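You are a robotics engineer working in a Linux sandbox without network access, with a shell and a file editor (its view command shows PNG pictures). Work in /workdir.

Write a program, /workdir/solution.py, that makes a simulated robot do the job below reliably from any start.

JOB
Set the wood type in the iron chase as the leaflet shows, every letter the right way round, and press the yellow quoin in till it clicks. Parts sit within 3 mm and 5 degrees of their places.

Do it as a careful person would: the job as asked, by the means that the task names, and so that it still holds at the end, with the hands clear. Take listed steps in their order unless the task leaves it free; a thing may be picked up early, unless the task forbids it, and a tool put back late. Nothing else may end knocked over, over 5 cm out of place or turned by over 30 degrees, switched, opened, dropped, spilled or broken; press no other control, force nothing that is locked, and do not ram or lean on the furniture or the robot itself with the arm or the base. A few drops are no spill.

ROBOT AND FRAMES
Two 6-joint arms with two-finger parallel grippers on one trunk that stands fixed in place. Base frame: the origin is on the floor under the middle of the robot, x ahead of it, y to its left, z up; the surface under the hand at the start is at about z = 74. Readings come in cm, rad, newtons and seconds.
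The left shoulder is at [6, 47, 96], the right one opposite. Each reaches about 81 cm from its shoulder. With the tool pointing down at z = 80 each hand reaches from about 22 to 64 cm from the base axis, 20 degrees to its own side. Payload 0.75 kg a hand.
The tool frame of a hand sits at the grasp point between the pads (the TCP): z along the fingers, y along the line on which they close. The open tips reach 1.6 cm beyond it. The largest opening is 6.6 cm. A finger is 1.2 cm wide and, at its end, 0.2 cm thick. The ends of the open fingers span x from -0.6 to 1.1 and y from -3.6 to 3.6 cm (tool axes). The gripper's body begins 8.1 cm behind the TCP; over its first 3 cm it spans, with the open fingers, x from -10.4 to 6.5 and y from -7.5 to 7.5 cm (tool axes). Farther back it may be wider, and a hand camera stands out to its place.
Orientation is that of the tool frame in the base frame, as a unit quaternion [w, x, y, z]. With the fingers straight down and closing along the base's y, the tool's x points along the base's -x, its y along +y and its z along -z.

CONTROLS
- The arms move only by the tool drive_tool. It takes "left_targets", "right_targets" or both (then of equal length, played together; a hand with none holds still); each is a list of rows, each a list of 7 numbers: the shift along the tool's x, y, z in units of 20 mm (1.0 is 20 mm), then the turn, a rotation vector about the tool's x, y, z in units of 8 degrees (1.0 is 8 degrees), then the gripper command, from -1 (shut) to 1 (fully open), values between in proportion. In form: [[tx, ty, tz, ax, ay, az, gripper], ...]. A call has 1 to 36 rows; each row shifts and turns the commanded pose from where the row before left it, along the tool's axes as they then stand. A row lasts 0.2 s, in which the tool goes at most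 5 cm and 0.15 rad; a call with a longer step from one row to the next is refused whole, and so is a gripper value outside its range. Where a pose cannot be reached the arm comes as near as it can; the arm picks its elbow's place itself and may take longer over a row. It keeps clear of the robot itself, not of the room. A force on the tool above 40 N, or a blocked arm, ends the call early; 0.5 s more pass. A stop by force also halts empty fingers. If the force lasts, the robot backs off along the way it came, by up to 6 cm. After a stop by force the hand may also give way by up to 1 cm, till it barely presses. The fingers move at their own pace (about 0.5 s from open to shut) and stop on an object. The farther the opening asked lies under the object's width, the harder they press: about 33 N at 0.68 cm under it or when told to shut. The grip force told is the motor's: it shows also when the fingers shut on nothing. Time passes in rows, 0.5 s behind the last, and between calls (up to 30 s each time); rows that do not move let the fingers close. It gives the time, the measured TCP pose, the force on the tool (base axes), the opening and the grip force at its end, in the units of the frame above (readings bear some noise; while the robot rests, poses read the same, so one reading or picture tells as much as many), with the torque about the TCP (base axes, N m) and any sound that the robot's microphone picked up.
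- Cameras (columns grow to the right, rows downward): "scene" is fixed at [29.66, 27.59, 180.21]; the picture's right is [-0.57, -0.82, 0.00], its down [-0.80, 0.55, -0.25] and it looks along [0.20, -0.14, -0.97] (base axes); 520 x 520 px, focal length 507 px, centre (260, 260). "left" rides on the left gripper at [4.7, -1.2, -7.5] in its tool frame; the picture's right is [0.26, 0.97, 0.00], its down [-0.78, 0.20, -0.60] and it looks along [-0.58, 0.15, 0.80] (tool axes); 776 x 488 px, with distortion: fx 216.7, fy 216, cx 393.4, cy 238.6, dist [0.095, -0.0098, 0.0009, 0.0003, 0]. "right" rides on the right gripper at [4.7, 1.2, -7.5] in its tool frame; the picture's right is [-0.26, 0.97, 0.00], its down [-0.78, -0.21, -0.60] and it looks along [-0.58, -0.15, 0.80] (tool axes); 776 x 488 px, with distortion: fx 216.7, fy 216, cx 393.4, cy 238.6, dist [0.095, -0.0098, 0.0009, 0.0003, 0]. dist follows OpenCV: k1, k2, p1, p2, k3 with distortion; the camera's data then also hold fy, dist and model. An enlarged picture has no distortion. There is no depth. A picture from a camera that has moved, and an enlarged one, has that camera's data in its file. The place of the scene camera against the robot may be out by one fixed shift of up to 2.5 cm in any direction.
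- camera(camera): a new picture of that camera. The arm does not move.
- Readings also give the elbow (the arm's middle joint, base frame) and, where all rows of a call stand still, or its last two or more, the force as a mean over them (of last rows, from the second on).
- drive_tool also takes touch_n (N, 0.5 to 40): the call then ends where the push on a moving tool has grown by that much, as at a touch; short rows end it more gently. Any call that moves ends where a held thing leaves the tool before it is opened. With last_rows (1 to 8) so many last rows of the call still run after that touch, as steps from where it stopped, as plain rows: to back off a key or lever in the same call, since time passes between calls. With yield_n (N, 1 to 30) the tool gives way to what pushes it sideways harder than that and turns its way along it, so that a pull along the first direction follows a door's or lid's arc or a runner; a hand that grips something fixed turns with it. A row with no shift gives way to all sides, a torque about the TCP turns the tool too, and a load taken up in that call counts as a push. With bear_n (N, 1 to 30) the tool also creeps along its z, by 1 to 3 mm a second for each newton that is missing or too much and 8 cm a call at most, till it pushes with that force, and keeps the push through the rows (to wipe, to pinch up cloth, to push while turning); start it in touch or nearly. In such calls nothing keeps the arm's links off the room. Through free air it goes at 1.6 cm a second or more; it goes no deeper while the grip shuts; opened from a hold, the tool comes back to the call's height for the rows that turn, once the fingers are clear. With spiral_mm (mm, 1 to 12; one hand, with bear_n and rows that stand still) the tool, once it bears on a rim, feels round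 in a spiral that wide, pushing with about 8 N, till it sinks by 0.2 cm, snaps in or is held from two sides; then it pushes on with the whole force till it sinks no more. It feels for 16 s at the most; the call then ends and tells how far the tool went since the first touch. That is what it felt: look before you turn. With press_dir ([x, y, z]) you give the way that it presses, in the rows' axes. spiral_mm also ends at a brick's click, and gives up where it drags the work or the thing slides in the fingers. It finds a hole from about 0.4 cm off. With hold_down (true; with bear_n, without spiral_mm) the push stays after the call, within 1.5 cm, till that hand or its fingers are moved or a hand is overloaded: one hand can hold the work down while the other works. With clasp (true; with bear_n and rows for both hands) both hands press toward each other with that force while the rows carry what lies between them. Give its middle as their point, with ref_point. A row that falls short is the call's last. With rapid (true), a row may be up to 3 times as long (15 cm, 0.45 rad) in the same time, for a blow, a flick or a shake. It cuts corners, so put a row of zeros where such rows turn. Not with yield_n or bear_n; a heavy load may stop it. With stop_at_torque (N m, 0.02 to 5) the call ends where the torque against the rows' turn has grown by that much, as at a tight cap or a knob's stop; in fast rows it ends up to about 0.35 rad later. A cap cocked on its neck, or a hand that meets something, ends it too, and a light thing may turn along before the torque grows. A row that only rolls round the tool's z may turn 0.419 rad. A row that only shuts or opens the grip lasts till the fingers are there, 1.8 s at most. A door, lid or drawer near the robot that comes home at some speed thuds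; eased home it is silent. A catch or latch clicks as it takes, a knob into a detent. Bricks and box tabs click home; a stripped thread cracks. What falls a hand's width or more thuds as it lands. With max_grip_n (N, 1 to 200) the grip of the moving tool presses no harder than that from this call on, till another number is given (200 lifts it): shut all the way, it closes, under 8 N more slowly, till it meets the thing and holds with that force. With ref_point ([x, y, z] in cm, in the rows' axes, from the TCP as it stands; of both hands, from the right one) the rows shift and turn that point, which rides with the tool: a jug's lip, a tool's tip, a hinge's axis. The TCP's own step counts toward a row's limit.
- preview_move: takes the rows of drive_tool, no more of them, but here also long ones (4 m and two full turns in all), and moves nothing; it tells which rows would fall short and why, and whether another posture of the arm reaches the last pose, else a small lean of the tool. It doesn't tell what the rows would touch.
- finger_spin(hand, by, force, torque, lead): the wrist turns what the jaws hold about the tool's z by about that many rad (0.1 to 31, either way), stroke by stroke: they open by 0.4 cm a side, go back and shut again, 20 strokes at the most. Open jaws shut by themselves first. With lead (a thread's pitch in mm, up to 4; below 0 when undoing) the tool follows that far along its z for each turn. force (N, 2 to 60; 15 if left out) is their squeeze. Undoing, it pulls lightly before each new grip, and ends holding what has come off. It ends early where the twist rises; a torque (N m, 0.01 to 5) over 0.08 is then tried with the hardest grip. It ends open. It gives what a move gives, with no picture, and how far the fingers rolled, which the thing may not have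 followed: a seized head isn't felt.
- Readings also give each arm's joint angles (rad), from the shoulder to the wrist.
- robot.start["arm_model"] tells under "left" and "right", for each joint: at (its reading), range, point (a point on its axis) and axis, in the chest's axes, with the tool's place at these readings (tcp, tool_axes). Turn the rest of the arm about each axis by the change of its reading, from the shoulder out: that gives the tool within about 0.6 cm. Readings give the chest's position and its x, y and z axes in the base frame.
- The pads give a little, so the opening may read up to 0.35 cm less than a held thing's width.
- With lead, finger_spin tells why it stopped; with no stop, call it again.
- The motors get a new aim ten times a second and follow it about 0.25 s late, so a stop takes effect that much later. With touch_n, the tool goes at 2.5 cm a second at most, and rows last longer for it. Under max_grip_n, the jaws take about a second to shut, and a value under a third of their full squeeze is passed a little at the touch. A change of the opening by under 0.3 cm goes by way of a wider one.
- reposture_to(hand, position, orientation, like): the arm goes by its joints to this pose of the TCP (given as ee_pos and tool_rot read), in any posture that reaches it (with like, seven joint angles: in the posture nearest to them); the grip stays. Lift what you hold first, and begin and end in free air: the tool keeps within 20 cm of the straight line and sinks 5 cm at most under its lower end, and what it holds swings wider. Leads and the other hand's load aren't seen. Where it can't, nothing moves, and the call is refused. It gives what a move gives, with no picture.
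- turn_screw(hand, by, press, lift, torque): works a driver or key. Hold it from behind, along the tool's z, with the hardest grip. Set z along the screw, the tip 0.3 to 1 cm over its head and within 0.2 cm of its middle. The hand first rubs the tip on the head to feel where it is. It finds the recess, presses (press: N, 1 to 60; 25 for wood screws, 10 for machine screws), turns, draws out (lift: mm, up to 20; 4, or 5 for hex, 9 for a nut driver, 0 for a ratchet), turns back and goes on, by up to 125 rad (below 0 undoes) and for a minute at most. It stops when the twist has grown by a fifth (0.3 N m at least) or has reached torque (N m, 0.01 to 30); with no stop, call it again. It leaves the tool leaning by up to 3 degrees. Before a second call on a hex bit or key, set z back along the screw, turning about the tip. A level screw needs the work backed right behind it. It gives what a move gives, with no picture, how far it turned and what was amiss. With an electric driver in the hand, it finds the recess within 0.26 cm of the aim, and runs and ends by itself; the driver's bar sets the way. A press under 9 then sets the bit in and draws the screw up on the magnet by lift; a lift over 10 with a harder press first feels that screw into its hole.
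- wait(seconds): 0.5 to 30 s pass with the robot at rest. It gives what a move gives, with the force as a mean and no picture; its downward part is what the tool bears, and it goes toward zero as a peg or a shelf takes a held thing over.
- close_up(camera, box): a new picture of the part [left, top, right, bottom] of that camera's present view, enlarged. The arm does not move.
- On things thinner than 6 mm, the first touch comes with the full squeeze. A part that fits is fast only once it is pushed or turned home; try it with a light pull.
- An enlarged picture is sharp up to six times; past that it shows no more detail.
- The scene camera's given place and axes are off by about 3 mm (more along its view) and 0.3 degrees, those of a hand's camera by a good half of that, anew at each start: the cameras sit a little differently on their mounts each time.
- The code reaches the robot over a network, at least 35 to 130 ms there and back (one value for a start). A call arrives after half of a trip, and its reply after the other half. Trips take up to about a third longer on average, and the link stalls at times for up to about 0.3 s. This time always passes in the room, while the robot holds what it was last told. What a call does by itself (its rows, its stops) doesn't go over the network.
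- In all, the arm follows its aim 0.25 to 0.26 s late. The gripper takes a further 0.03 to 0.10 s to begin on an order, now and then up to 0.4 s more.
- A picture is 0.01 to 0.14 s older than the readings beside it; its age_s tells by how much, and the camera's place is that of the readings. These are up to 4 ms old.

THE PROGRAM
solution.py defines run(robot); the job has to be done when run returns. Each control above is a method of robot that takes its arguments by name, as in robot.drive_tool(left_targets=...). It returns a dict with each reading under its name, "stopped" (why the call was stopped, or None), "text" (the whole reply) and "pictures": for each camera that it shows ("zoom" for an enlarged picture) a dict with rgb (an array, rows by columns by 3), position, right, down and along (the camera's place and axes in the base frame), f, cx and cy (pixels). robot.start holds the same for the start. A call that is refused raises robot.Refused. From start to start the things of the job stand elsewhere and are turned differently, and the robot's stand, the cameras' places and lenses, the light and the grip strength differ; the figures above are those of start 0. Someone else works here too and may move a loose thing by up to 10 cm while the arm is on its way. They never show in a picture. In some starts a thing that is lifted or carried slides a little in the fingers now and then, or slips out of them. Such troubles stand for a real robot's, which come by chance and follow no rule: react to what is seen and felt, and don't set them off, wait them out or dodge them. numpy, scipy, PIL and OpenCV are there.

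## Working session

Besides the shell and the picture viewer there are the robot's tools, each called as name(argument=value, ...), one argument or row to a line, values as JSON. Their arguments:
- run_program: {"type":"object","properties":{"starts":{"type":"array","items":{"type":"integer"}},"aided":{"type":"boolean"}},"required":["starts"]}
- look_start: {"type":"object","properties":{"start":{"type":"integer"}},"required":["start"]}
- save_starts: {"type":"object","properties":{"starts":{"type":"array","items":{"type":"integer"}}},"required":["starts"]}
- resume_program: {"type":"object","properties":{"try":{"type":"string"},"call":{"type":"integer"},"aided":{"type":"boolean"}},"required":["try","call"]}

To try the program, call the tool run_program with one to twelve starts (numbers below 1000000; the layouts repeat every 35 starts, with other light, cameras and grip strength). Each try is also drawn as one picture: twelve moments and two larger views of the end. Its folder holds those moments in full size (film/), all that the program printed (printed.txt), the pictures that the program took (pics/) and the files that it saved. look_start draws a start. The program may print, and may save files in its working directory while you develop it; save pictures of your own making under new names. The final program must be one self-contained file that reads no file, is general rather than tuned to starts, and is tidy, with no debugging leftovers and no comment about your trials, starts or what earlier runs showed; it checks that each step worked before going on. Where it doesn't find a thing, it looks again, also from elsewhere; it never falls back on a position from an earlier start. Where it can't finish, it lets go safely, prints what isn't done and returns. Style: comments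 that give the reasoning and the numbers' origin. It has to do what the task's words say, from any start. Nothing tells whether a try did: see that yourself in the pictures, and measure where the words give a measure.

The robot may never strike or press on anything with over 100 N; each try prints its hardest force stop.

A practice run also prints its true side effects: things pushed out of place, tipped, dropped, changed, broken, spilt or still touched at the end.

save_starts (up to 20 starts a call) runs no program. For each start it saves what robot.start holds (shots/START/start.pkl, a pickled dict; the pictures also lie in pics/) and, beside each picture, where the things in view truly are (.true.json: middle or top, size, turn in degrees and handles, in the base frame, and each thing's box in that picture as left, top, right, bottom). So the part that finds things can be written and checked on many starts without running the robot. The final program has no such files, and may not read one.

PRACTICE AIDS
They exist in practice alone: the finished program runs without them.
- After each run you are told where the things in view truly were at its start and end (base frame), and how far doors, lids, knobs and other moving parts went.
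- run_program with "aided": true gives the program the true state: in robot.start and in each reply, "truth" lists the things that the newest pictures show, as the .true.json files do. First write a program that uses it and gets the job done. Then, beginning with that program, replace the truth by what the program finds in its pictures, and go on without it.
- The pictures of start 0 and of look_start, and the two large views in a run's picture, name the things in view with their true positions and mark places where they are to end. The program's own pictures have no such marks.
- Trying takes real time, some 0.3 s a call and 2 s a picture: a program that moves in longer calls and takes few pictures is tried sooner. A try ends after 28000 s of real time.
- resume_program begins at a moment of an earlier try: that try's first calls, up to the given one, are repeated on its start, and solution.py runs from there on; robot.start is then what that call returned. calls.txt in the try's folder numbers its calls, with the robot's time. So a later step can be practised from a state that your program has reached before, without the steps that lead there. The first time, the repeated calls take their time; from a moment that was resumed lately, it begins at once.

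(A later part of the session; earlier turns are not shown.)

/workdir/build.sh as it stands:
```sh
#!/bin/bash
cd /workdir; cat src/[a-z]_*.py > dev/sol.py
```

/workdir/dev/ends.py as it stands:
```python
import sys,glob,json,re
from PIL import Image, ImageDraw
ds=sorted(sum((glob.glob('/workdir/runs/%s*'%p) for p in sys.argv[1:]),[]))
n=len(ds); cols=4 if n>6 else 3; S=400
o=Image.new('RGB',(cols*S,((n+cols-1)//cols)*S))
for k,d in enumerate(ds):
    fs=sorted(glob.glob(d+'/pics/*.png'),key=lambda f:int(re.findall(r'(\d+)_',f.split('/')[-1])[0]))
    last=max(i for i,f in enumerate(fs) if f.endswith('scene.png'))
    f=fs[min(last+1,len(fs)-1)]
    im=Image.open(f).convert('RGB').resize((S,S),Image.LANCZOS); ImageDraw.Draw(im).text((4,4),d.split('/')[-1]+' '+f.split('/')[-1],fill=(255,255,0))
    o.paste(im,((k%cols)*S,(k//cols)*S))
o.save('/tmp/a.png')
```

run_program(
  starts=[210,211,212,213,214,215,216,217,218,219,220,221],
)

```text
start 210: the program ran to its end; ended at 1135 s after 587 calls; force stops 0; side effects: none; picture: runs/034_start210/film.png
truly, at the start (base frame, cm): letter m block middle [51.3, -5.3, 76.1], turned -65.0 degrees; letter e block middle [69.0, -11.8, 75.2], turned 88.0 degrees; letter r block middle [61.6, 27.0, 76.1], turned -8.0 degrees; letter r block middle [41.3, -14.6, 76.1], turned 131.0 degrees; letter y block middle [66.3, 43.0, 75.2], turned 89.0 degrees; spacing strip middle [48.4, 39.1, 75.5], turned 160.0 degrees; star ornament middle [48.1, -15.0, 76.1], turned -151.0 degrees; letter a block middle [47.6, -28.7, 75.2], turned 155.0 degrees; letter n block middle [66.7, -17.0, 75.6], turned 71.0 degrees; letter d block middle [41.6, 48.3, 75.2], turned 156.0 degrees; star ornament middle [66.7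, 19.6, 75.2], turned 88.0 degrees; spacing strip middle [36.5, -11.0, 75.5], turned -90.0 degrees; letter b block middle [41.6, -5.4, 76.1], turned 49.0 degrees; letter r block middle [55.7, -30.8, 75.2], turned 57.0 degrees; letter i block middle [37.7, 30.0, 76.1], turned -169.0 degrees; letter g block middle [32.6, 49.9, 75.2], turned 139.0 degrees
truly, at the end (base frame, cm): letter m block middle [59.1, 4.4, 76.4], turned -90.0 degrees; letter e block middle [59.1, 7.9, 76.4], turned -90.0 degrees; letter r block middle [59.1, 10.8, 76.4], turned -90.0 degrees; letter r block middle [59.1, 13.8, 76.4], turned -90.0 degrees; letter y block middle [59.1, 16.9, 76.4], turned -90.0 degrees; spacing strip middle [51.4, 10.4, 75.8], turned -90.0 degrees; star ornament middle [54.0, 16.9, 76.4], turned 0.0 degrees; letter a block middle [54.0, 7.4, 76.4], turned -90.0 degrees; letter n block middle [54.0, 10.8, 76.4], turned 90.0 degrees; letter d block middle [54.0, 13.8, 76.4], turned -90.0 degrees; star ornament middle [54.0, 3.9, 76.4], turned 0.0 degrees; spacing strip middle [56.5, 10.4, 75.8], turned -90.0 degrees; letter b block middle [48.8, 3.6, 76.4], turned -90.0 degrees; letter r block middle [48.9, 6.6, 76.4], turned -90.0 degrees; letter i block middle [48.9, 8.9, 76.4], turned 90.0 degrees; letter g block middle [48.9, 11.2, 76.4], turned -90.0 degrees
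Setback: the fingers didn't get down beside Y
calls 587 rounds 33 cpu 63 chase [ 0.1  -0.09  0.05] ['heard: snap']
Done: the type is set and the quoin has clicked.

start 211: the program ran to its end; ended at 1147 s after 567 calls; force stops 0; side effects: none; picture: runs/034_start211/film.png
truly, at the start (base frame, cm): letter m block middle [50.5, -33.8, 75.2], turned 23.0 degrees; letter e block middle [45.2, -18.3, 76.1], turned 3.0 degrees; letter r block middle [61.4, -1.2, 75.6], turned -80.0 degrees; letter r block middle [50.1, -20.1, 76.1], turned 63.0 degrees; letter y block middle [50.6, 44.8, 75.2], turned 73.0 degrees; spacing strip middle [30.5, 34.5, 75.5], turned -92.0 degrees; star ornament middle [58.7, -19.4, 76.1], turned -120.0 degrees; letter a block middle [58.7, -25.1, 76.1], turned -179.0 degrees; letter n block middle [40.8, -9.8, 76.1], turned 174.0 degrees; letter d block middle [43.4, 44.9, 75.2], turned 57.0 degrees; star ornament middle [58.2, 25.9, 76.1], turned 20.0 degrees; spacing strip middle [33.7, -19.8, 75.5], turned 94.0 degrees; letter b block middle [30.4, -8.0, 76.1], turned -28.0 degrees; letter r block middle [64.2, -17.4, 75.2], turned -178.0 degrees; letter i block middle [42.8, 21.8, 76.1], turned -102.0 degrees; letter g block middle [36.8, 32.4, 76.1], turned -82.0 degrees
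truly, at the end (base frame, cm): letter m block middle [54.1, -0.6, 76.4], turned -90.0 degrees; letter e block middle [54.1, 2.9, 76.4], turned -90.0 degrees; letter r block middle [54.1, 5.8, 76.4], turned -90.0 degrees; letter r block middle [54.1, 8.8, 76.4], turned -90.0 degrees; letter y block middle [54.1, 11.9, 76.4], turned -90.0 degrees; spacing strip middle [46.4, 5.4, 75.8], turned -90.0 degrees; star ornament middle [49.0, 11.9, 76.4], turned -90.0 degrees; letter a block middle [49.0, 2.3, 76.4], turned -90.0 degrees; letter n block middle [49.0, 5.7, 76.4], turned -90.0 degrees; letter d block middle [49.0, 8.7, 76.4], turned -90.0 degrees; star ornament middle [49.0, -1.2, 76.4], turned -90.0 degrees; spacing strip middle [51.5, 5.4, 75.8], turned 90.0 degrees; letter b block middle [43.9, -1.4, 76.4], turned -90.0 degrees; letter r block middle [43.9, 1.6, 76.4], turned -90.0 degrees; letter i block middle [43.9, 3.9, 76.4], turned 90.0 degrees; letter g block middle [43.9, 6.2, 76.4], turned -90.0 degrees
calls 567 rounds 31 cpu 56 chase [ 0.11 -0.14  0.04] ['heard: snap']
Done: the type is set and the quoin has clicked.

start 212: the program ran to its end; ended at 1047 s after 530 calls; force stops 0; side effects: none; picture: runs/034_start212/film.png
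truly, at the start (base frame, cm): letter m block middle [46.1, -18.5, 76.1], turned -1.0 degrees; letter e block middle [37.2, -25.2, 76.1], turned 125.0 degrees; letter r block middle [44.4, 19.5, 76.1], turned 29.0 degrees; letter r block middle [54.8, -15.3, 76.1], turned 88.0 degrees; letter y block middle [55.3, 30.8, 76.1], turned 11.0 degrees; spacing strip middle [31.5, 27.0, 75.5], turned -90.0 degrees; star ornament middle [39.1, -9.9, 76.1], turned 60.0 degrees; letter a block middle [60.9, -5.9, 75.7], turned 81.0 degrees; letter n block middle [50.7, -34.8, 75.2], turned 105.0 degrees; letter d block middle [63.9, 10.4, 75.2], turned -1.0 degrees; star ornament middle [63.1, 31.4, 75.2], turned 69.0 degrees; spacing strip middle [31.5, -16.0, 75.5], turned -90.0 degrees; letter b block middle [30.5, 44.3, 75.2], turned -92.0 degrees; letter r block middle [50.2, -28.6, 75.2], turned 63.0 degrees; letter i block middle [48.6, 44.9, 75.2], turned 138.0 degrees; letter g block middle [62.1, 22.1, 75.2], turned -2.0 degrees
truly, at the end (base frame, cm): letter m block middle [54.0, -0.6, 76.4], turned -90.0 degrees; letter e block middle [54.0, 2.9, 76.4], turned -90.0 degrees; letter r block middle [54.0, 5.8, 76.4], turned -90.0 degrees; letter r block middle [54.0, 8.8, 76.4], turned -90.0 degrees; letter y block middle [54.0, 11.9, 76.4], turned -90.0 degrees; spacing strip middle [46.4, 5.4, 75.8], turned 90.0 degrees; star ornament middle [48.9, -1.1, 76.4], turned 0.0 degrees; letter a block middle [48.9, 2.4, 76.4], turned -90.0 degrees; letter n block middle [48.9, 5.8, 76.4], turned -90.0 degrees; letter d block middle [48.9, 8.8, 76.4], turned -90.0 degrees; star ornament middle [48.9, 11.9, 76.4], turned 0.0 degrees; spacing strip middle [51.5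, 5.4, 75.8], turned -90.0 degrees; letter b block middle [43.8, -1.4, 76.4], turned -90.0 degrees; letter r block middle [43.8, 1.6, 76.4], turned -90.0 degrees; letter i block middle [43.8, 3.9, 76.4], turned 90.0 degrees; letter g block middle [43.8, 6.2, 76.4], turned -90.0 degrees
calls 530 rounds 30 cpu 50 chase [ 0.05 -0.06  0.01] ['heard: snap']
Done: the type is set and the quoin has clicked.

start 213: the program ran to its end; ended at 954 s after 515 calls; force stops 0; side effects: none; picture: runs/034_start213/film.png
truly, at the start (base frame, cm): letter m block middle [38.0, -20.3, 76.1], turned -113.0 degrees; letter e block middle [38.5, -9.7, 76.1], turned -93.0 degrees; letter r block middle [51.4, 34.4, 76.1], turned 49.0 degrees; letter r block middle [48.0, -17.5, 76.1], turned 76.0 degrees; letter y block middle [33.7, 21.6, 76.1], turned -93.0 degrees; spacing strip middle [37.6, 34.7, 75.5], turned 173.0 degrees; star ornament middle [56.9, -20.9, 76.1], turned 118.0 degrees; letter a block middle [63.6, 14.0, 75.2], turned -131.0 degrees; letter n block middle [61.9, -13.4, 75.2], turned -21.0 degrees; letter d block middle [41.1, 45.8, 75.2], turned -122.0 degrees; star ornament middle [58.4, 32.1, 76.1], turned -87.0 degrees; spacing strip middle [31.5, -16.0, 75.5], turned -90.0 degrees; letter b block middle [40.9, 28.5, 76.1], turned 134.0 degrees; letter r block middle [36.9, -14.0, 76.1], turned -90.0 degrees; letter i block middle [51.1, 26.7, 76.1], turned 96.0 degrees; letter g block middle [58.6, 26.5, 76.1], turned 138.0 degrees
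truly, at the end (base frame, cm): letter m block middle [54.0, -0.6, 76.4], turned -90.0 degrees; letter e block middle [54.0, 2.9, 76.4], turned -90.0 degrees; letter r block middle [43.8, 1.6, 76.4], turned -90.0 degrees; letter r block middle [54.0, 8.8, 76.4], turned -90.0 degrees; letter y block middle [54.0, 11.9, 76.4], turned -90.0 degrees; spacing strip middle [46.4, 5.4, 75.8], turned 90.0 degrees; star ornament middle [48.9, -1.1, 76.4], turned -90.0 degrees; letter a block middle [48.9, 2.4, 76.4], turned -90.0 degrees; letter n block middle [48.9, 5.8, 76.4], turned 90.0 degrees; letter d block middle [48.9, 8.8, 76.4], turned -90.0 degrees; star ornament middle [48.9, 11.9, 76.4], turned -90.0 degrees; spacing strip middle [51.5, 5.4, 75.8], turned -90.0 degrees; letter b block middle [43.8, -1.4, 76.4], turned -90.0 degrees; letter r block middle [54.0, 5.8, 76.4], turned -90.0 degrees; letter i block middle [43.8, 3.9, 76.4], turned 90.0 degrees; letter g block middle [43.8, 6.2, 76.4], turned -90.0 degrees
Setback: the fingers didn't get down beside T
calls 515 rounds 29 cpu 51 chase [ 0.07 -0.08  0.  ] ['heard: snap']
Done: the type is set and the quoin has clicked.

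start 214: the program ran to its end; ended at 997 s after 528 calls; force stops 0; side effects: none; picture: runs/034_start214/film.png
truly, at the start (base frame, cm): letter m block middle [57.3, -9.6, 76.1], turned 153.0 degrees; letter e block middle [44.4, 19.3, 76.1], turned 44.0 degrees; letter r block middle [46.1, 33.4, 76.1], turned -37.0 degrees; letter r block middle [63.0, 3.5, 75.2], turned 162.0 degrees; letter y block middle [63.1, 20.8, 75.2], turned 84.0 degrees; spacing strip middle [57.8, 36.8, 75.5], turned -168.0 degrees; star ornament middle [53.2, -27.3, 75.9], turned 152.0 degrees; letter a block middle [63.0, -19.5, 75.2], turned -96.0 degrees; letter n block middle [36.6, -7.6, 76.1], turned -77.0 degrees; letter d block middle [56.8, 18.4, 76.1], turned -87.0 degrees; star ornament middle [29.6, 31.2, 76.1], turned 4.0 degrees; spacing strip middle [34.4, -33.0, 74.6], turned -157.0 degrees; letter b block middle [35.6, 22.4, 76.1], turned 43.0 degrees; letter r block middle [31.8, -16.9, 76.1], turned -30.0 degrees; letter i block middle [61.6, 25.4, 74.8], turned -140.0 degrees; letter g block middle [29.8, 22.6, 76.1], turned -90.0 degrees
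truly, at the end (base frame, cm): letter m block middle [54.1, -0.7, 76.4], turned -90.0 degrees; letter e block middle [54.1, 2.9, 76.4], turned -90.0 degrees; letter r block middle [43.9, 1.5, 76.4], turned -90.0 degrees; letter r block middle [54.1, 5.7, 76.4], turned -90.0 degrees; letter y block middle [54.1, 11.9, 76.4], turned -90.0 degrees; spacing strip middle [51.5, 5.3, 75.8], turned -90.0 degrees; star ornament middle [49.0, 11.8, 76.4], turned 0.0 degrees; letter a block middle [49.0, 2.3, 76.4], turned -90.0 degrees; letter n block middle [49.0, 5.7, 76.4], turned -90.0 degrees; letter d block middle [49.0, 8.7, 76.4], turned -90.0 degrees; star ornament middle [49.0, -1.2, 76.4], turned 180.0 degrees; spacing strip middle [46.4, 5.3, 75.8], turned 90.0 degrees; letter b block middle [43.9, -1.4, 76.4], turned -90.0 degrees; letter r block middle [54.1, 8.7, 76.4], turned -90.0 degrees; letter i block middle [43.9, 3.8, 76.4], turned -90.0 degrees; letter g block middle [43.9, 6.2, 76.4], turned -90.0 degrees
calls 528 rounds 30 cpu 59 chase [ 0.14 -0.13 -0.03] ['heard: snap']
Done: the type is set and the quoin has clicked.

start 215: the program ran to its end; ended at 1094 s after 558 calls; force stops 0; side effects: none; picture: runs/034_start215/film.png
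truly, at the start (base frame, cm): letter m block middle [35.9, -13.1, 76.1], turned 115.0 degrees; letter e block middle [62.2, -22.4, 75.2], turned -43.0 degrees; letter r block middle [55.0, 45.1, 76.1], turned -61.0 degrees; letter r block middle [46.5, -21.7, 75.2], turned 46.0 degrees; letter y block middle [63.3, 14.1, 75.2], turned 79.0 degrees; spacing strip middle [37.6, 55.4, 74.6], turned -26.0 degrees; star ornament middle [36.8, -0.4, 76.1], turned -138.0 degrees; letter a block middle [52.7, -14.2, 76.1], turned 101.0 degrees; letter n block middle [60.9, -4.8, 75.7], turned -172.0 degrees; letter d block middle [45.9, 34.7, 76.1], turned -43.0 degrees; star ornament middle [36.7, 29.3, 76.1], turned 178.0 degrees; spacing strip middle [44.5, -5.8, 75.5], turned 75.0 degrees; letter b block middle [31.3, 42.3, 76.1], turned 161.0 degrees; letter r block middle [58.1, -13.1, 76.1], turned -107.0 degrees; letter i block middle [53.6, 32.2, 76.1], turned -7.0 degrees; letter g block middle [40.3, 45.7, 76.1], turned -94.0 degrees
truly, at the end (base frame, cm): letter m block middle [54.1, 9.3, 76.4], turned -90.0 degrees; letter e block middle [54.1, 12.9, 76.4], turned -90.0 degrees; letter r block middle [54.1, 18.7, 76.4], turned -90.0 degrees; letter r block middle [43.9, 11.5, 76.4], turned -90.0 degrees; letter y block middle [54.1, 22.0, 76.4], turned -90.0 degrees; spacing strip middle [46.4, 15.4, 75.8], turned -90.0 degrees; star ornament middle [49.0, 21.9, 76.4], turned -180.0 degrees; letter a block middle [49.0, 12.3, 76.4], turned -90.0 degrees; letter n block middle [49.0, 15.7, 76.4], turned -90.0 degrees; letter d block middle [49.0, 18.7, 76.4], turned -90.0 degrees; star ornament middle [49.0, 8.8, 76.4], turned -180.0 degrees; spacing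 strip middle [51.5, 15.4, 75.8], turned 90.0 degrees; letter b block middle [43.9, 8.6, 76.4], turned -90.0 degrees; letter r block middle [54.1, 15.7, 76.4], turned -90.0 degrees; letter i block middle [43.9, 13.8, 76.4], turned 90.0 degrees; letter g block middle [43.9, 16.2, 76.4], turned -90.0 degrees
calls 558 rounds 33 cpu 60 chase [ 0.13 -0.11  0.05] ['heard: snap']
Done: the type is set and the quoin has clicked.

start 216: the program ran to its end; ended at 916 s after 487 calls; force stops 0; side effects: none; picture: runs/034_start216/film.png
truly, at the start (base frame, cm): letter m block middle [58.1, -11.3, 75.2], turned -152.0 degrees; letter e block middle [49.9, -24.4, 76.1], turned 81.0 degrees; letter r block middle [52.8, 29.8, 75.2], turned -128.0 degrees; letter r block middle [31.1, -24.6, 76.1], turned 81.0 degrees; letter y block middle [35.5, 9.2, 76.1], turned -94.0 degrees; spacing strip middle [26.5, 12.0, 75.5], turned -90.0 degrees; star ornament middle [49.2, -31.5, 76.1], turned -153.0 degrees; letter a block middle [53.1, -47.1, 75.2], turned 57.0 degrees; letter n block middle [27.8, -47.0, 75.2], turned -109.0 degrees; letter d block middle [58.0, 8.6, 75.2], turned 146.0 degrees; star ornament middle [39.2, 31.4, 75.2], turned 147.0 degrees; spacing strip middle [26.5, -31.0, 75.5], turned -90.0 degrees; letter b block middle [52.2, 19.9, 76.1], turned 98.0 degrees; letter r block middle [38.2, -46.3, 75.2], turned -112.0 degrees; letter i block middle [40.9, -23.7, 76.1], turned 1.0 degrees; letter g block middle [43.1, 20.5, 76.1], turned 87.0 degrees
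truly, at the end (base frame, cm): letter m block middle [49.1, -15.4, 76.4], turned -90.0 degrees; letter e block middle [49.1, -11.8, 76.4], turned -90.0 degrees; letter r block middle [38.9, -13.1, 76.4], turned -90.0 degrees; letter r block middle [49.1, -5.9, 76.4], turned -90.0 degrees; letter y block middle [49.1, -2.8, 76.4], turned -90.0 degrees; spacing strip middle [46.5, -9.3, 75.8], turned -90.0 degrees; star ornament middle [44.0, -2.8, 76.4], turned 90.0 degrees; letter a block middle [44.0, -12.3, 76.4], turned -90.0 degrees; letter n block middle [44.0, -8.9, 76.4], turned -90.0 degrees; letter d block middle [44.0, -5.9, 76.4], turned -90.0 degrees; star ornament middle [44.0, -15.9, 76.4], turned 180.0 degrees; spacing strip middle [41.4, -9.3, 75.8], turned -90.0 degrees; letter b block middle [38.9, -16.1, 76.4], turned -90.0 degrees; letter r block middle [49.1, -8.9, 76.4], turned -90.0 degrees; letter i block middle [38.9, -10.8, 76.4], turned 90.0 degrees; letter g block middle [38.9, -8.5, 76.4], turned -90.0 degrees
calls 487 rounds 28 cpu 51 chase [0.11 0.09 0.05] ['heard: snap']
Done: the type is set and the quoin has clicked.

start 217: the program ran to its end; ended at 951 s after 497 calls; force stops 0; side effects: none; picture: runs/034_start217/film.png
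truly, at the start (base frame, cm): letter m block middle [38.8, -5.7, 76.1], turned -16.0 degrees; letter e block middle [34.4, -18.5, 75.6], turned -19.0 degrees; letter r block middle [35.2, 44.6, 76.1], turned 67.0 degrees; letter r block middle [31.5, -6.1, 76.1], turned -81.0 degrees; letter y block middle [33.2, 31.1, 76.1], turned 13.0 degrees; spacing strip middle [26.5, 37.0, 75.5], turned -90.0 degrees; star ornament middle [32.1, -10.9, 76.1], turned 4.0 degrees; letter a block middle [34.1, -24.4, 75.2], turned -14.0 degrees; letter n block middle [51.5, -22.0, 75.2], turned -18.0 degrees; letter d block middle [58.5, 8.9, 75.2], turned -55.0 degrees; star ornament middle [58.0, 22.3, 75.2], turned 117.0 degrees; spacing strip middle [26.5, -6.0, 75.5], turned -90.0 degrees; letter b block middle [50.0, 45.3, 76.1], turned 120.0 degrees; letter r block middle [56.3, 1.8, 75.6], turned 74.0 degrees; letter i block middle [34.6, 39.5, 76.1], turned -134.0 degrees; letter g block middle [51.6, 55.8, 75.2], turned 120.0 degrees
truly, at the end (base frame, cm): letter m block middle [49.1, 9.3, 76.4], turned -90.0 degrees; letter e block middle [49.1, 12.9, 76.4], turned -90.0 degrees; letter r block middle [38.9, 11.5, 76.4], turned -90.0 degrees; letter r block middle [49.1, 18.7, 76.4], turned -90.0 degrees; letter y block middle [49.1, 21.9, 76.4], turned -90.0 degrees; spacing strip middle [41.4, 15.3, 75.8], turned -90.0 degrees; star ornament middle [44.0, 21.8, 76.4], turned 0.0 degrees; letter a block middle [44.0, 12.3, 76.4], turned -90.0 degrees; letter n block middle [44.0, 15.7, 76.4], turned -90.0 degrees; letter d block middle [44.0, 18.7, 76.4], turned -90.0 degrees; star ornament middle [44.0, 8.8, 76.4], turned -90.0 degrees; spacing strip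 middle [46.5, 15.3, 75.8], turned -90.0 degrees; letter b block middle [38.9, 8.6, 76.4], turned -90.0 degrees; letter r block middle [49.1, 15.7, 76.4], turned -90.0 degrees; letter i block middle [38.9, 13.8, 76.4], turned -90.0 degrees; letter g block middle [38.9, 16.2, 76.4], turned -90.0 degrees
calls 497 rounds 29 cpu 50 chase [ 0.14 -0.14  0.04] ['heard: snap']
Done: the type is set and the quoin has clicked.

start 218: the program ran to its end; ended at 1079 s after 560 calls; force stops 0; side effects: none; picture: runs/034_start218/film.png
truly, at the start (base frame, cm): letter m block middle [61.6, -6.9, 75.6], turned -80.0 degrees; letter e block middle [33.9, -28.4, 75.2], turned 6.0 degrees; letter r block middle [64.5, 16.6, 75.2], turned 22.0 degrees; letter r block middle [51.6, -17.4, 76.1], turned 93.0 degrees; letter y block middle [60.3, 33.1, 75.8], turned 156.0 degrees; spacing strip middle [30.5, 34.1, 75.5], turned -101.0 degrees; star ornament middle [55.6, -33.1, 75.2], turned 159.0 degrees; letter a block middle [54.4, -10.0, 76.1], turned -45.0 degrees; letter n block middle [49.8, -27.1, 75.9], turned 126.0 degrees; letter d block middle [49.4, 45.0, 75.2], turned -160.0 degrees; star ornament middle [30.6, 20.0, 76.1], turned 17.0 degrees; spacing strip middle [35.9, -16.1, 75.5], turned -5.0 degrees; letter b block middle [36.3, 29.6, 76.1], turned 110.0 degrees; letter r block middle [56.6, -21.8, 76.1], turned -8.0 degrees; letter i block middle [64.7, 7.4, 75.2], turned 88.0 degrees; letter g block middle [47.5, 23.1, 76.1], turned 141.0 degrees
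truly, at the end (base frame, cm): letter m block middle [54.1, -0.7, 76.4], turned -90.0 degrees; letter e block middle [54.1, 2.9, 76.4], turned -90.0 degrees; letter r block middle [54.1, 5.7, 76.4], turned -90.0 degrees; letter r block middle [54.1, 8.7, 76.4], turned -90.0 degrees; letter y block middle [54.1, 11.9, 76.4], turned -90.0 degrees; spacing strip middle [46.4, 5.3, 75.8], turned 90.0 degrees; star ornament middle [49.0, 11.8, 76.4], turned -90.0 degrees; letter a block middle [49.0, 2.3, 76.4], turned -90.0 degrees; letter n block middle [49.0, 5.7, 76.4], turned -90.0 degrees; letter d block middle [49.0, 8.7, 76.4], turned -90.0 degrees; star ornament middle [49.0, -1.2, 76.4], turned 90.0 degrees; spacing strip middle [51.5, 5.3, 75.8], turned -90.0 degrees; letter b block middle [43.9, -1.4, 76.4], turned -90.0 degrees; letter r block middle [43.9, 1.5, 76.4], turned -90.0 degrees; letter i block middle [43.9, 3.8, 76.4], turned -90.0 degrees; letter g block middle [43.9, 6.2, 76.4], turned -90.0 degrees
Setback: stopped in row 12 (left hand): the held thing left the tool; the commanded pose is now the measured one
calls 560 rounds 34 cpu 58 chase [ 0.12 -0.12  0.04] ['heard: snap']
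Done: the type is set and the quoin has clicked.

start 219: the program ran to its end; ended at 1046 s after 529 calls; force stops 0; side effects: none; picture: runs/034_start219/film.png
truly, at the start (base frame, cm): letter m block middle [48.1, -33.8, 75.2], turned -67.0 degrees; letter e block middle [43.1, -16.9, 76.1], turned -1.0 degrees; letter r block middle [61.6, 41.7, 75.2], turned -79.0 degrees; letter r block middle [58.2, -11.0, 76.1], turned 68.0 degrees; letter y block middle [48.7, 25.5, 76.1], turned -33.0 degrees; spacing strip middle [30.7, 36.3, 75.5], turned 74.0 degrees; star ornament middle [55.0, -18.4, 76.1], turned -110.0 degrees; letter a block middle [38.3, -32.9, 75.2], turned 67.0 degrees; letter n block middle [36.2, -13.5, 76.1], turned 6.0 degrees; letter d block middle [29.9, 18.7, 76.1], turned 63.0 degrees; star ornament middle [35.8, 18.6, 76.1], turned 3.0 degrees; spacing strip middle [31.5, -16.0, 75.5], turned -90.0 degrees; letter b block middle [62.0, 34.2, 75.2], turned 76.0 degrees; letter r block middle [61.9, 12.3, 75.2], turned -102.0 degrees; letter i block middle [60.8, 23.0, 75.7], turned -50.0 degrees; letter g block middle [37.3, 41.8, 75.2], turned 96.0 degrees
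truly, at the end (base frame, cm): letter m block middle [54.1, -0.7, 76.4], turned -90.0 degrees; letter e block middle [54.1, 2.9, 76.4], turned -90.0 degrees; letter r block middle [43.9, 1.5, 76.4], turned -90.0 degrees; letter r block middle [54.1, 8.7, 76.4], turned -90.0 degrees; letter y block middle [54.1, 11.9, 76.4], turned -90.0 degrees; spacing strip middle [46.4, 5.3, 75.8], turned 90.0 degrees; star ornament middle [49.0, 11.8, 76.4], turned -180.0 degrees; letter a block middle [49.0, 2.3, 76.4], turned -90.0 degrees; letter n block middle [49.0, 5.7, 76.4], turned 90.0 degrees; letter d block middle [49.0, 8.7, 76.4], turned -90.0 degrees; star ornament middle [49.0, -1.2, 76.4], turned -180.0 degrees; spacing strip middle [51.5, 5.4, 75.8], turned -90.0 degrees; letter b block middle [43.9, -1.4, 76.4], turned -90.0 degrees; letter r block middle [54.1, 5.7, 76.4], turned -90.0 degrees; letter i block middle [43.9, 3.8, 76.4], turned -90.0 degrees; letter g block middle [43.9, 6.2, 76.4], turned -90.0 degrees
Setback: stopped in row 8 (left hand): the held thing left the tool; the commanded pose is now the measured one
calls 529 rounds 30 cpu 53 chase [ 0.09 -0.12  0.07] ['heard: snap']
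Done: the type is set and the quoin has clicked.

start 220: the program ran to its end; ended at 1092 s after 554 calls; force stops 0; side effects: none; picture: runs/034_start220/film.png
truly, at the start (base frame, cm): letter m block middle [35.6, -1.2, 76.1], turned 99.0 degrees; letter e block middle [52.6, -8.2, 76.1], turned -174.0 degrees; letter r block middle [29.2, 39.5, 75.2], turned 178.0 degrees; letter r block middle [60.4, -20.2, 75.8], turned -33.0 degrees; letter y block middle [55.0, 32.5, 76.1], turned 163.0 degrees; spacing strip middle [61.2, 19.0, 74.6], turned 93.0 degrees; star ornament middle [32.7, -32.3, 75.2], turned 67.0 degrees; letter a block middle [47.4, -28.0, 75.7], turned -25.0 degrees; letter n block middle [45.0, -21.1, 76.1], turned -29.0 degrees; letter d block middle [51.7, 26.4, 76.1], turned 108.0 degrees; star ornament middle [31.7, 21.9, 76.1], turned 28.0 degrees; spacing strip middle [31.5, -16.0, 75.5], turned -90.0 degrees; letter b block middle [46.5, 27.1, 76.1], turned -4.0 degrees; letter r block middle [35.3, -15.9, 76.1], turned -176.0 degrees; letter i block middle [58.1, 46.5, 75.2], turned 174.0 degrees; letter g block middle [40.4, 44.6, 75.2], turned -87.0 degrees
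truly, at the end (base frame, cm): letter m block middle [54.0, -0.6, 76.4], turned -90.0 degrees; letter e block middle [54.0, 2.9, 76.4], turned -90.0 degrees; letter r block middle [43.8, 1.6, 76.4], turned -90.0 degrees; letter r block middle [54.0, 8.8, 76.4], turned -90.0 degrees; letter y block middle [54.0, 12.0, 76.4], turned -90.0 degrees; spacing strip middle [51.5, 5.4, 75.8], turned 90.0 degrees; star ornament middle [48.9, 11.9, 76.4], turned -180.0 degrees; letter a block middle [48.9, 2.4, 76.4], turned -90.0 degrees; letter n block middle [48.9, 5.8, 76.4], turned -90.0 degrees; letter d block middle [48.9, 8.8, 76.4], turned -90.0 degrees; star ornament middle [48.9, -1.1, 76.4], turned -180.0 degrees; spacing strip middle [46.4, 5.4, 75.8], turned -90.0 degrees; letter b block middle [43.8, -1.4, 76.4], turned -90.0 degrees; letter r block middle [54.0, 5.8, 76.4], turned -90.0 degrees; letter i block middle [43.8, 3.9, 76.4], turned 90.0 degrees; letter g block middle [43.8, 6.2, 76.4], turned -90.0 degrees
Setback: something has been moved near M
calls 554 rounds 31 cpu 60 chase [ 0.09 -0.1   0.02] ['heard: snap', 'heard: pop', 'heard: snap']
Done: the type is set and the quoin has clicked.

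start 221: the program ran to its end; ended at 1103 s after 610 calls; force stops 0; side effects: none; picture: runs/034_start221/film.png
truly, at the start (base frame, cm): letter m block middle [55.5, -19.6, 76.1], turned -129.0 degrees; letter e block middle [61.3, -12.6, 75.5], turned -8.0 degrees; letter r block middle [29.3, 32.8, 75.2], turned -122.0 degrees; letter r block middle [40.2, -33.3, 76.1], turned -150.0 degrees; letter y block middle [60.5, 11.7, 75.8], turned 162.0 degrees; spacing strip middle [32.7, 18.8, 75.5], turned 92.0 degrees; star ornament middle [64.9, -29.5, 75.2], turned 174.0 degrees; letter a block middle [34.4, -42.9, 75.2], turned 85.0 degrees; letter n block middle [48.4, -38.9, 75.2], turned -106.0 degrees; letter d block middle [51.8, 24.3, 76.1], turned 0.0 degrees; star ornament middle [57.4, 26.0, 76.1], turned 14.0 degrees; spacing strip middle [31.5, -26.0, 75.5], turned -90.0 degrees; letter b block middle [48.4, 34.0, 75.2], turned 11.0 degrees; letter r block middle [63.7, -22.7, 75.2], turned 67.0 degrees; letter i block middle [34.6, -13.6, 76.1], turned -31.0 degrees; letter g block middle [40.1, 9.2, 76.1], turned -94.0 degrees
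truly, at the end (base frame, cm): letter m block middle [54.1, -10.3, 76.4], turned -90.0 degrees; letter e block middle [54.1, -6.7, 76.4], turned -90.0 degrees; letter r block middle [43.8, -8.1, 76.4], turned -90.0 degrees; letter r block middle [54.1, -3.9, 76.4], turned -90.0 degrees; letter y block middle [54.1, 2.3, 76.4], turned -90.0 degrees; spacing strip middle [46.4, -4.3, 75.8], turned 90.0 degrees; star ornament middle [49.0, 2.2, 76.4], turned -90.0 degrees; letter a block middle [49.0, -7.4, 76.4], turned -90.0 degrees; letter n block middle [49.0, -4.0, 76.4], turned 90.0 degrees; letter d block middle [49.0, -1.0, 76.4], turned -90.0 degrees; star ornament middle [49.0, -10.9, 76.4], turned 0.0 degrees; spacing strip middle [51.5, -4.4, 75.8], turned -90.0 degrees; letter b block middle [43.8, -11.1, 76.4], turned -90.0 degrees; letter r block middle [54.1, -0.9, 76.4], turned -90.0 degrees; letter i block middle [43.8, -5.8, 76.4], turned -90.0 degrees; letter g block middle [43.8, -3.5, 76.4], turned -90.0 degrees
Setback: the fingers didn't get down beside Y
Setback: the fingers didn't get down beside E
calls 610 rounds 35 cpu 58 chase [ 0.11  0.14 -0.03] ['heard: snap']
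Done: the type is set and the quoin has clicked.
```

```bash
cd /workdir; ./build.sh; cp dev/sol.py solution.py; diff dev/final_033.py solution.py; python3 dev/ends.py 034; for s in 210 213 221; do echo == $s; W=170 dev/lg 034_start$s | grep -B4 -A1 "Setback"; done; echo == 220; W=170 dev/lg 034_start220 | grep -B7 -A7 "heard: pop"
```

```text
2414c2414
<         undone = [f"{place.kind.name} (step {place.step + 1}) isn't seen at its place"
---
>         undone = [f"{place.kind.name} (step {place.step + 2} of the leaflet) isn't seen at its place"
== 210
== 213
== 221
== 220
 761 lower l lean 20 elbow 1.46 [-0.07 -0.02 0.11]
 763 slide [ 1.5 -0. 0. ] [-6.56 0.3 2.52] miss [ 0.11 -0.04 0.14] [-0.09 0.04 -0.13]
 767 slide [ 1. -0. 0.] [-6.57 0.22 2.11] miss [ 0.09 -0.12 -0.03] [-0.44 -0.05 -0.11]
 770 slide [ 1. -1. 0.] [-6.55 -0.44 2.26] miss [ 0.11 -0.27 0.13] [-0.44 -0.06 -0.1 ]
 775 slide [ 0.6 -0.6 0. ] [-6.56 -0.39 1.55] miss [ 0.1 -0.23 0.32] [-0.45 0.05 -0.08]
 777 slide [ 0.6 -0.6 -1. ] [-6.63 -0.31 0.98] miss [ 0.03 -0.15 -0.25] [-0.17 -0.06 -0.39]
 779 SOUND heard: snap
 780 SOUND heard: pop
 782 look 108 l ok 0.90/163 0.94/144 ch [ 0.05 -0.07 0.03] corr 0.00 0.00 qu(-6.79 -0.05 0.85 y179.8 t0.0) 0.84
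 782 > lock #541
 788 look 109 l ok 0.77/181 0.86/144 ch [ 0.1 -0.05 0.21] corr 0.00 0.00 qu(-6.77 -0.05 0.85 y179.9 t0.0) 0.82
 789 lower l lean 8 elbow 1.27 [ 0.04 -0. 0.04]
 790 SOUND heard: snap
 800 survey 19 missing [] st:97/65 Y:87/87 *:98/93 G:89/83 A:94/92 H:97/97 D:85/89 R:95/88 B:88/93 N:88/94 T:76/96 E:99/78 R:96/85 *:96/95 I:82/100 M:88/86 st:100/88 R:86
 800 > inspect [] #554
```

View /tmp/a.png

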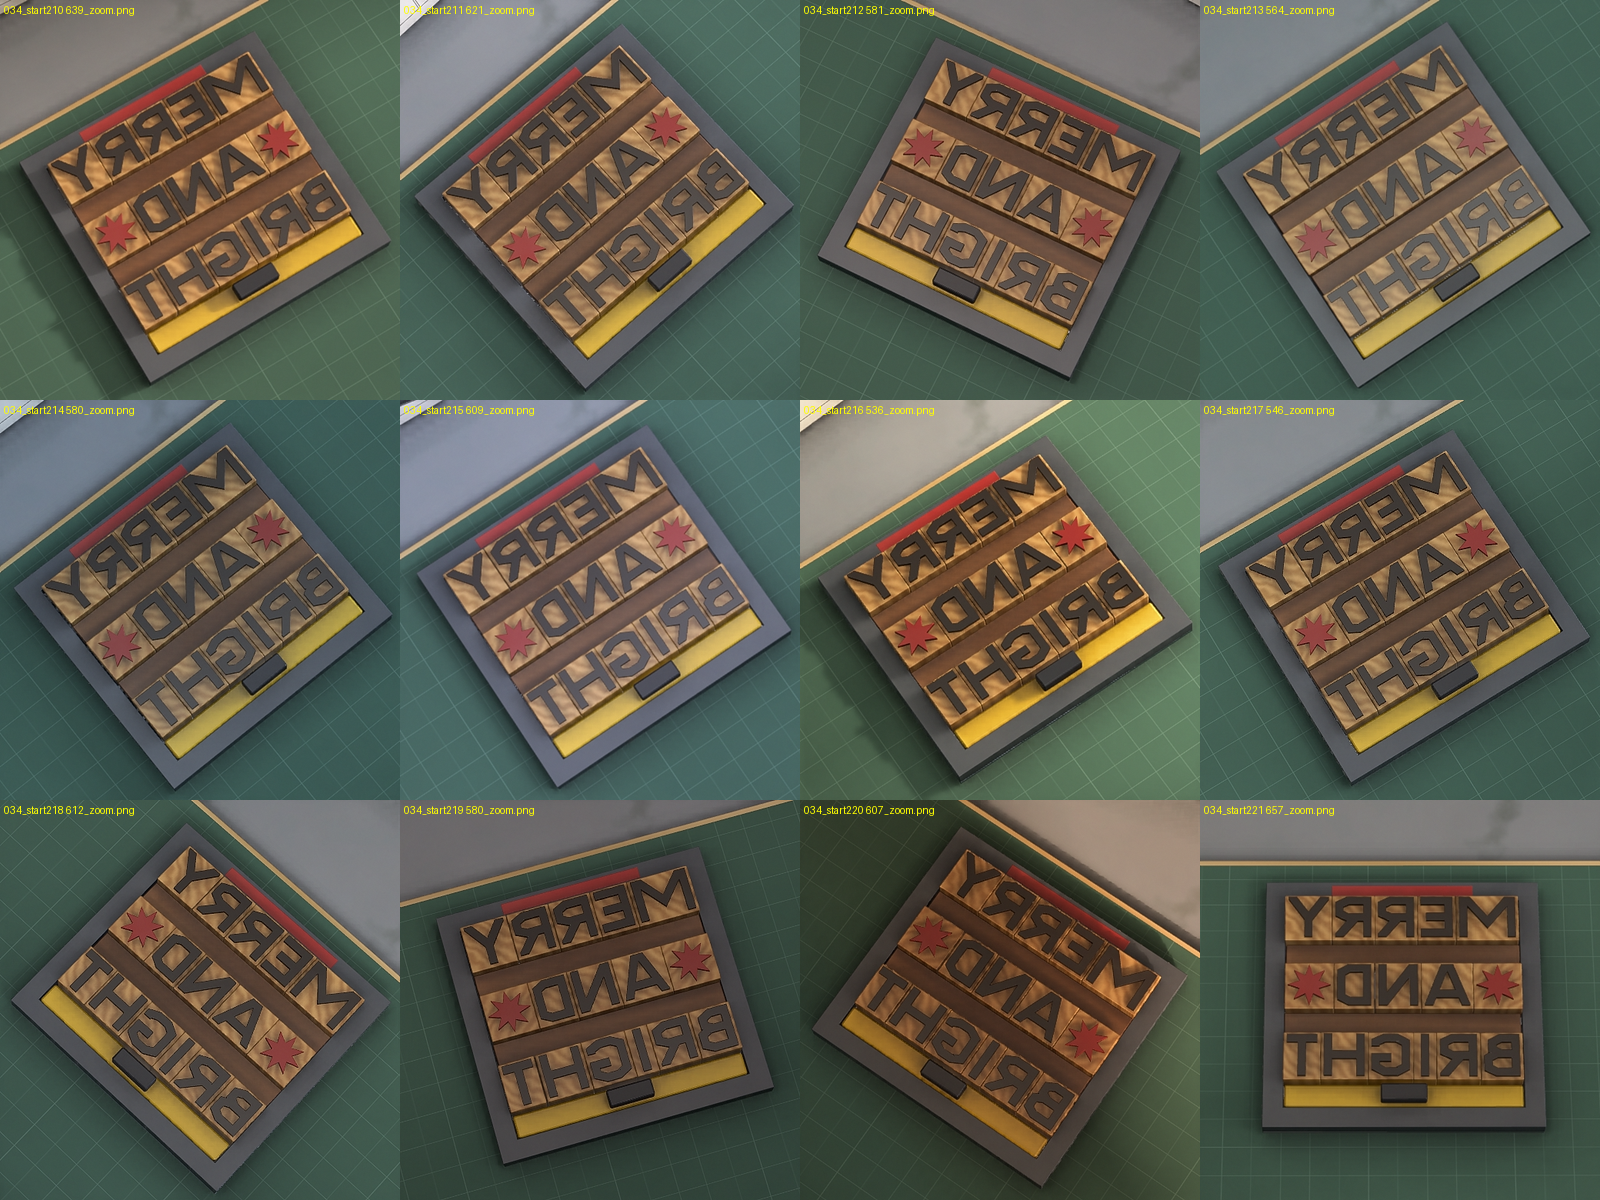

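```bash
cd /workdir; for s in 210 213 221; do echo == $s; grep -B7 "Setback" runs/034_start$s/log.txt | sed 's/np.float64//; s/  */ /g' | cut -c1-190; done
```

```text
== 210
 273 > fetch ('Y', True) #169
 273 grasp cost 5.0 l w 3.3 tip [0. 0. 0.29] lean 10
 273 > take Y(13.32 32.57 0.10 y178.6 t0.0) #169
 273 grasp cost 5.0 l w 3.3 tip [0. 0. 0.29] lean 10
 277 look 37 l ok 1.00/75 0.00/0 ch [ 0.05 -0.05 0.27] corr 0.02 0.03 Y(13.31 32.46 0.10 y178.7 t0.0) 0.98
 277 grasp cost 4.2 l w 3.3 tip [0. 0. 0.29] lean 10
 279 lower l lean 10 elbow 0.79 [ 0.45 -0. 0.63]
 279 !! Setback the fingers didn't get down beside Y #173
== 213
 602 > fetch ('T', True) #443
 602 grasp cost 2.2 l w 3.4 tip [0. 0. 0.51] lean 37
 602 > take T(16.28 0.59 0.10 y35.4 t0.0) #443
 602 grasp cost 2.2 l w 3.4 tip [0. 0. 0.51] lean 37
 610 look 93 l ok 0.87/158 0.84/188 ch [ 0.05 -0.06 0.04] corr 0.00 0.01 T(16.25 0.60 0.10 y35.5 t0.0) 0.89
 610 grasp cost 0.9 l w 3.4 tip [0. 0. 0.51] lean 37
 613 lower l lean 37 elbow 0.78 [-0.17 0.19 -0.84]
 613 !! Setback the fingers didn't get down beside T #452
== 221
 93 > fetch ('Y', True) #52
 93 grasp cost 6.3 l w 3.4 tip [0. 0. 0.51] lean 18
 93 > take Y(12.47 16.17 0.76 y-104.9 t21.2~) #52
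 93 grasp cost 6.3 l w 3.4 tip [0. 0. 0.51] lean 18
 106 look 13 l ok 0.99/135 0.96/181 ch [-0.02 0. 0.05] corr 0.01 0.02 Y(12.49 16.16 0.75 y-104.7 t22.7~) 0.94
 106 grasp cost 5.0 l w 3.4 tip [0. 0. 0.51] lean 17
 109 lower l lean 17 elbow 0.83 [-0.26 0.32 -0.45]
 109 !! Setback the fingers didn't get down beside Y #61
--
 311 > fetch ('E', True) #196
 311 grasp cost 0.9 r w 3.4 tip [0. 0. 0.38] lean 20
 311 > take E(-0.96 -4.40 1.30 y-149.4 t0.0) #196
 311 grasp cost 0.9 r w 3.4 tip [0. 0. 0.38] lean 20
 315 look 42 r ok 1.00/102 0.95/591 ch [ 0.04 0.02 -0. ] corr 0.01 0.02 E(-0.92 -4.39 1.30 y-149.4 t0.0) 0.97
 315 grasp cost 0.1 r w 3.4 tip [0. 0. 0.38] lean 20
 316 lower r lean 20 elbow 0.80 [-0.06 0.14 0.42]
 316 !! Setback the fingers didn't get down beside E #201
```

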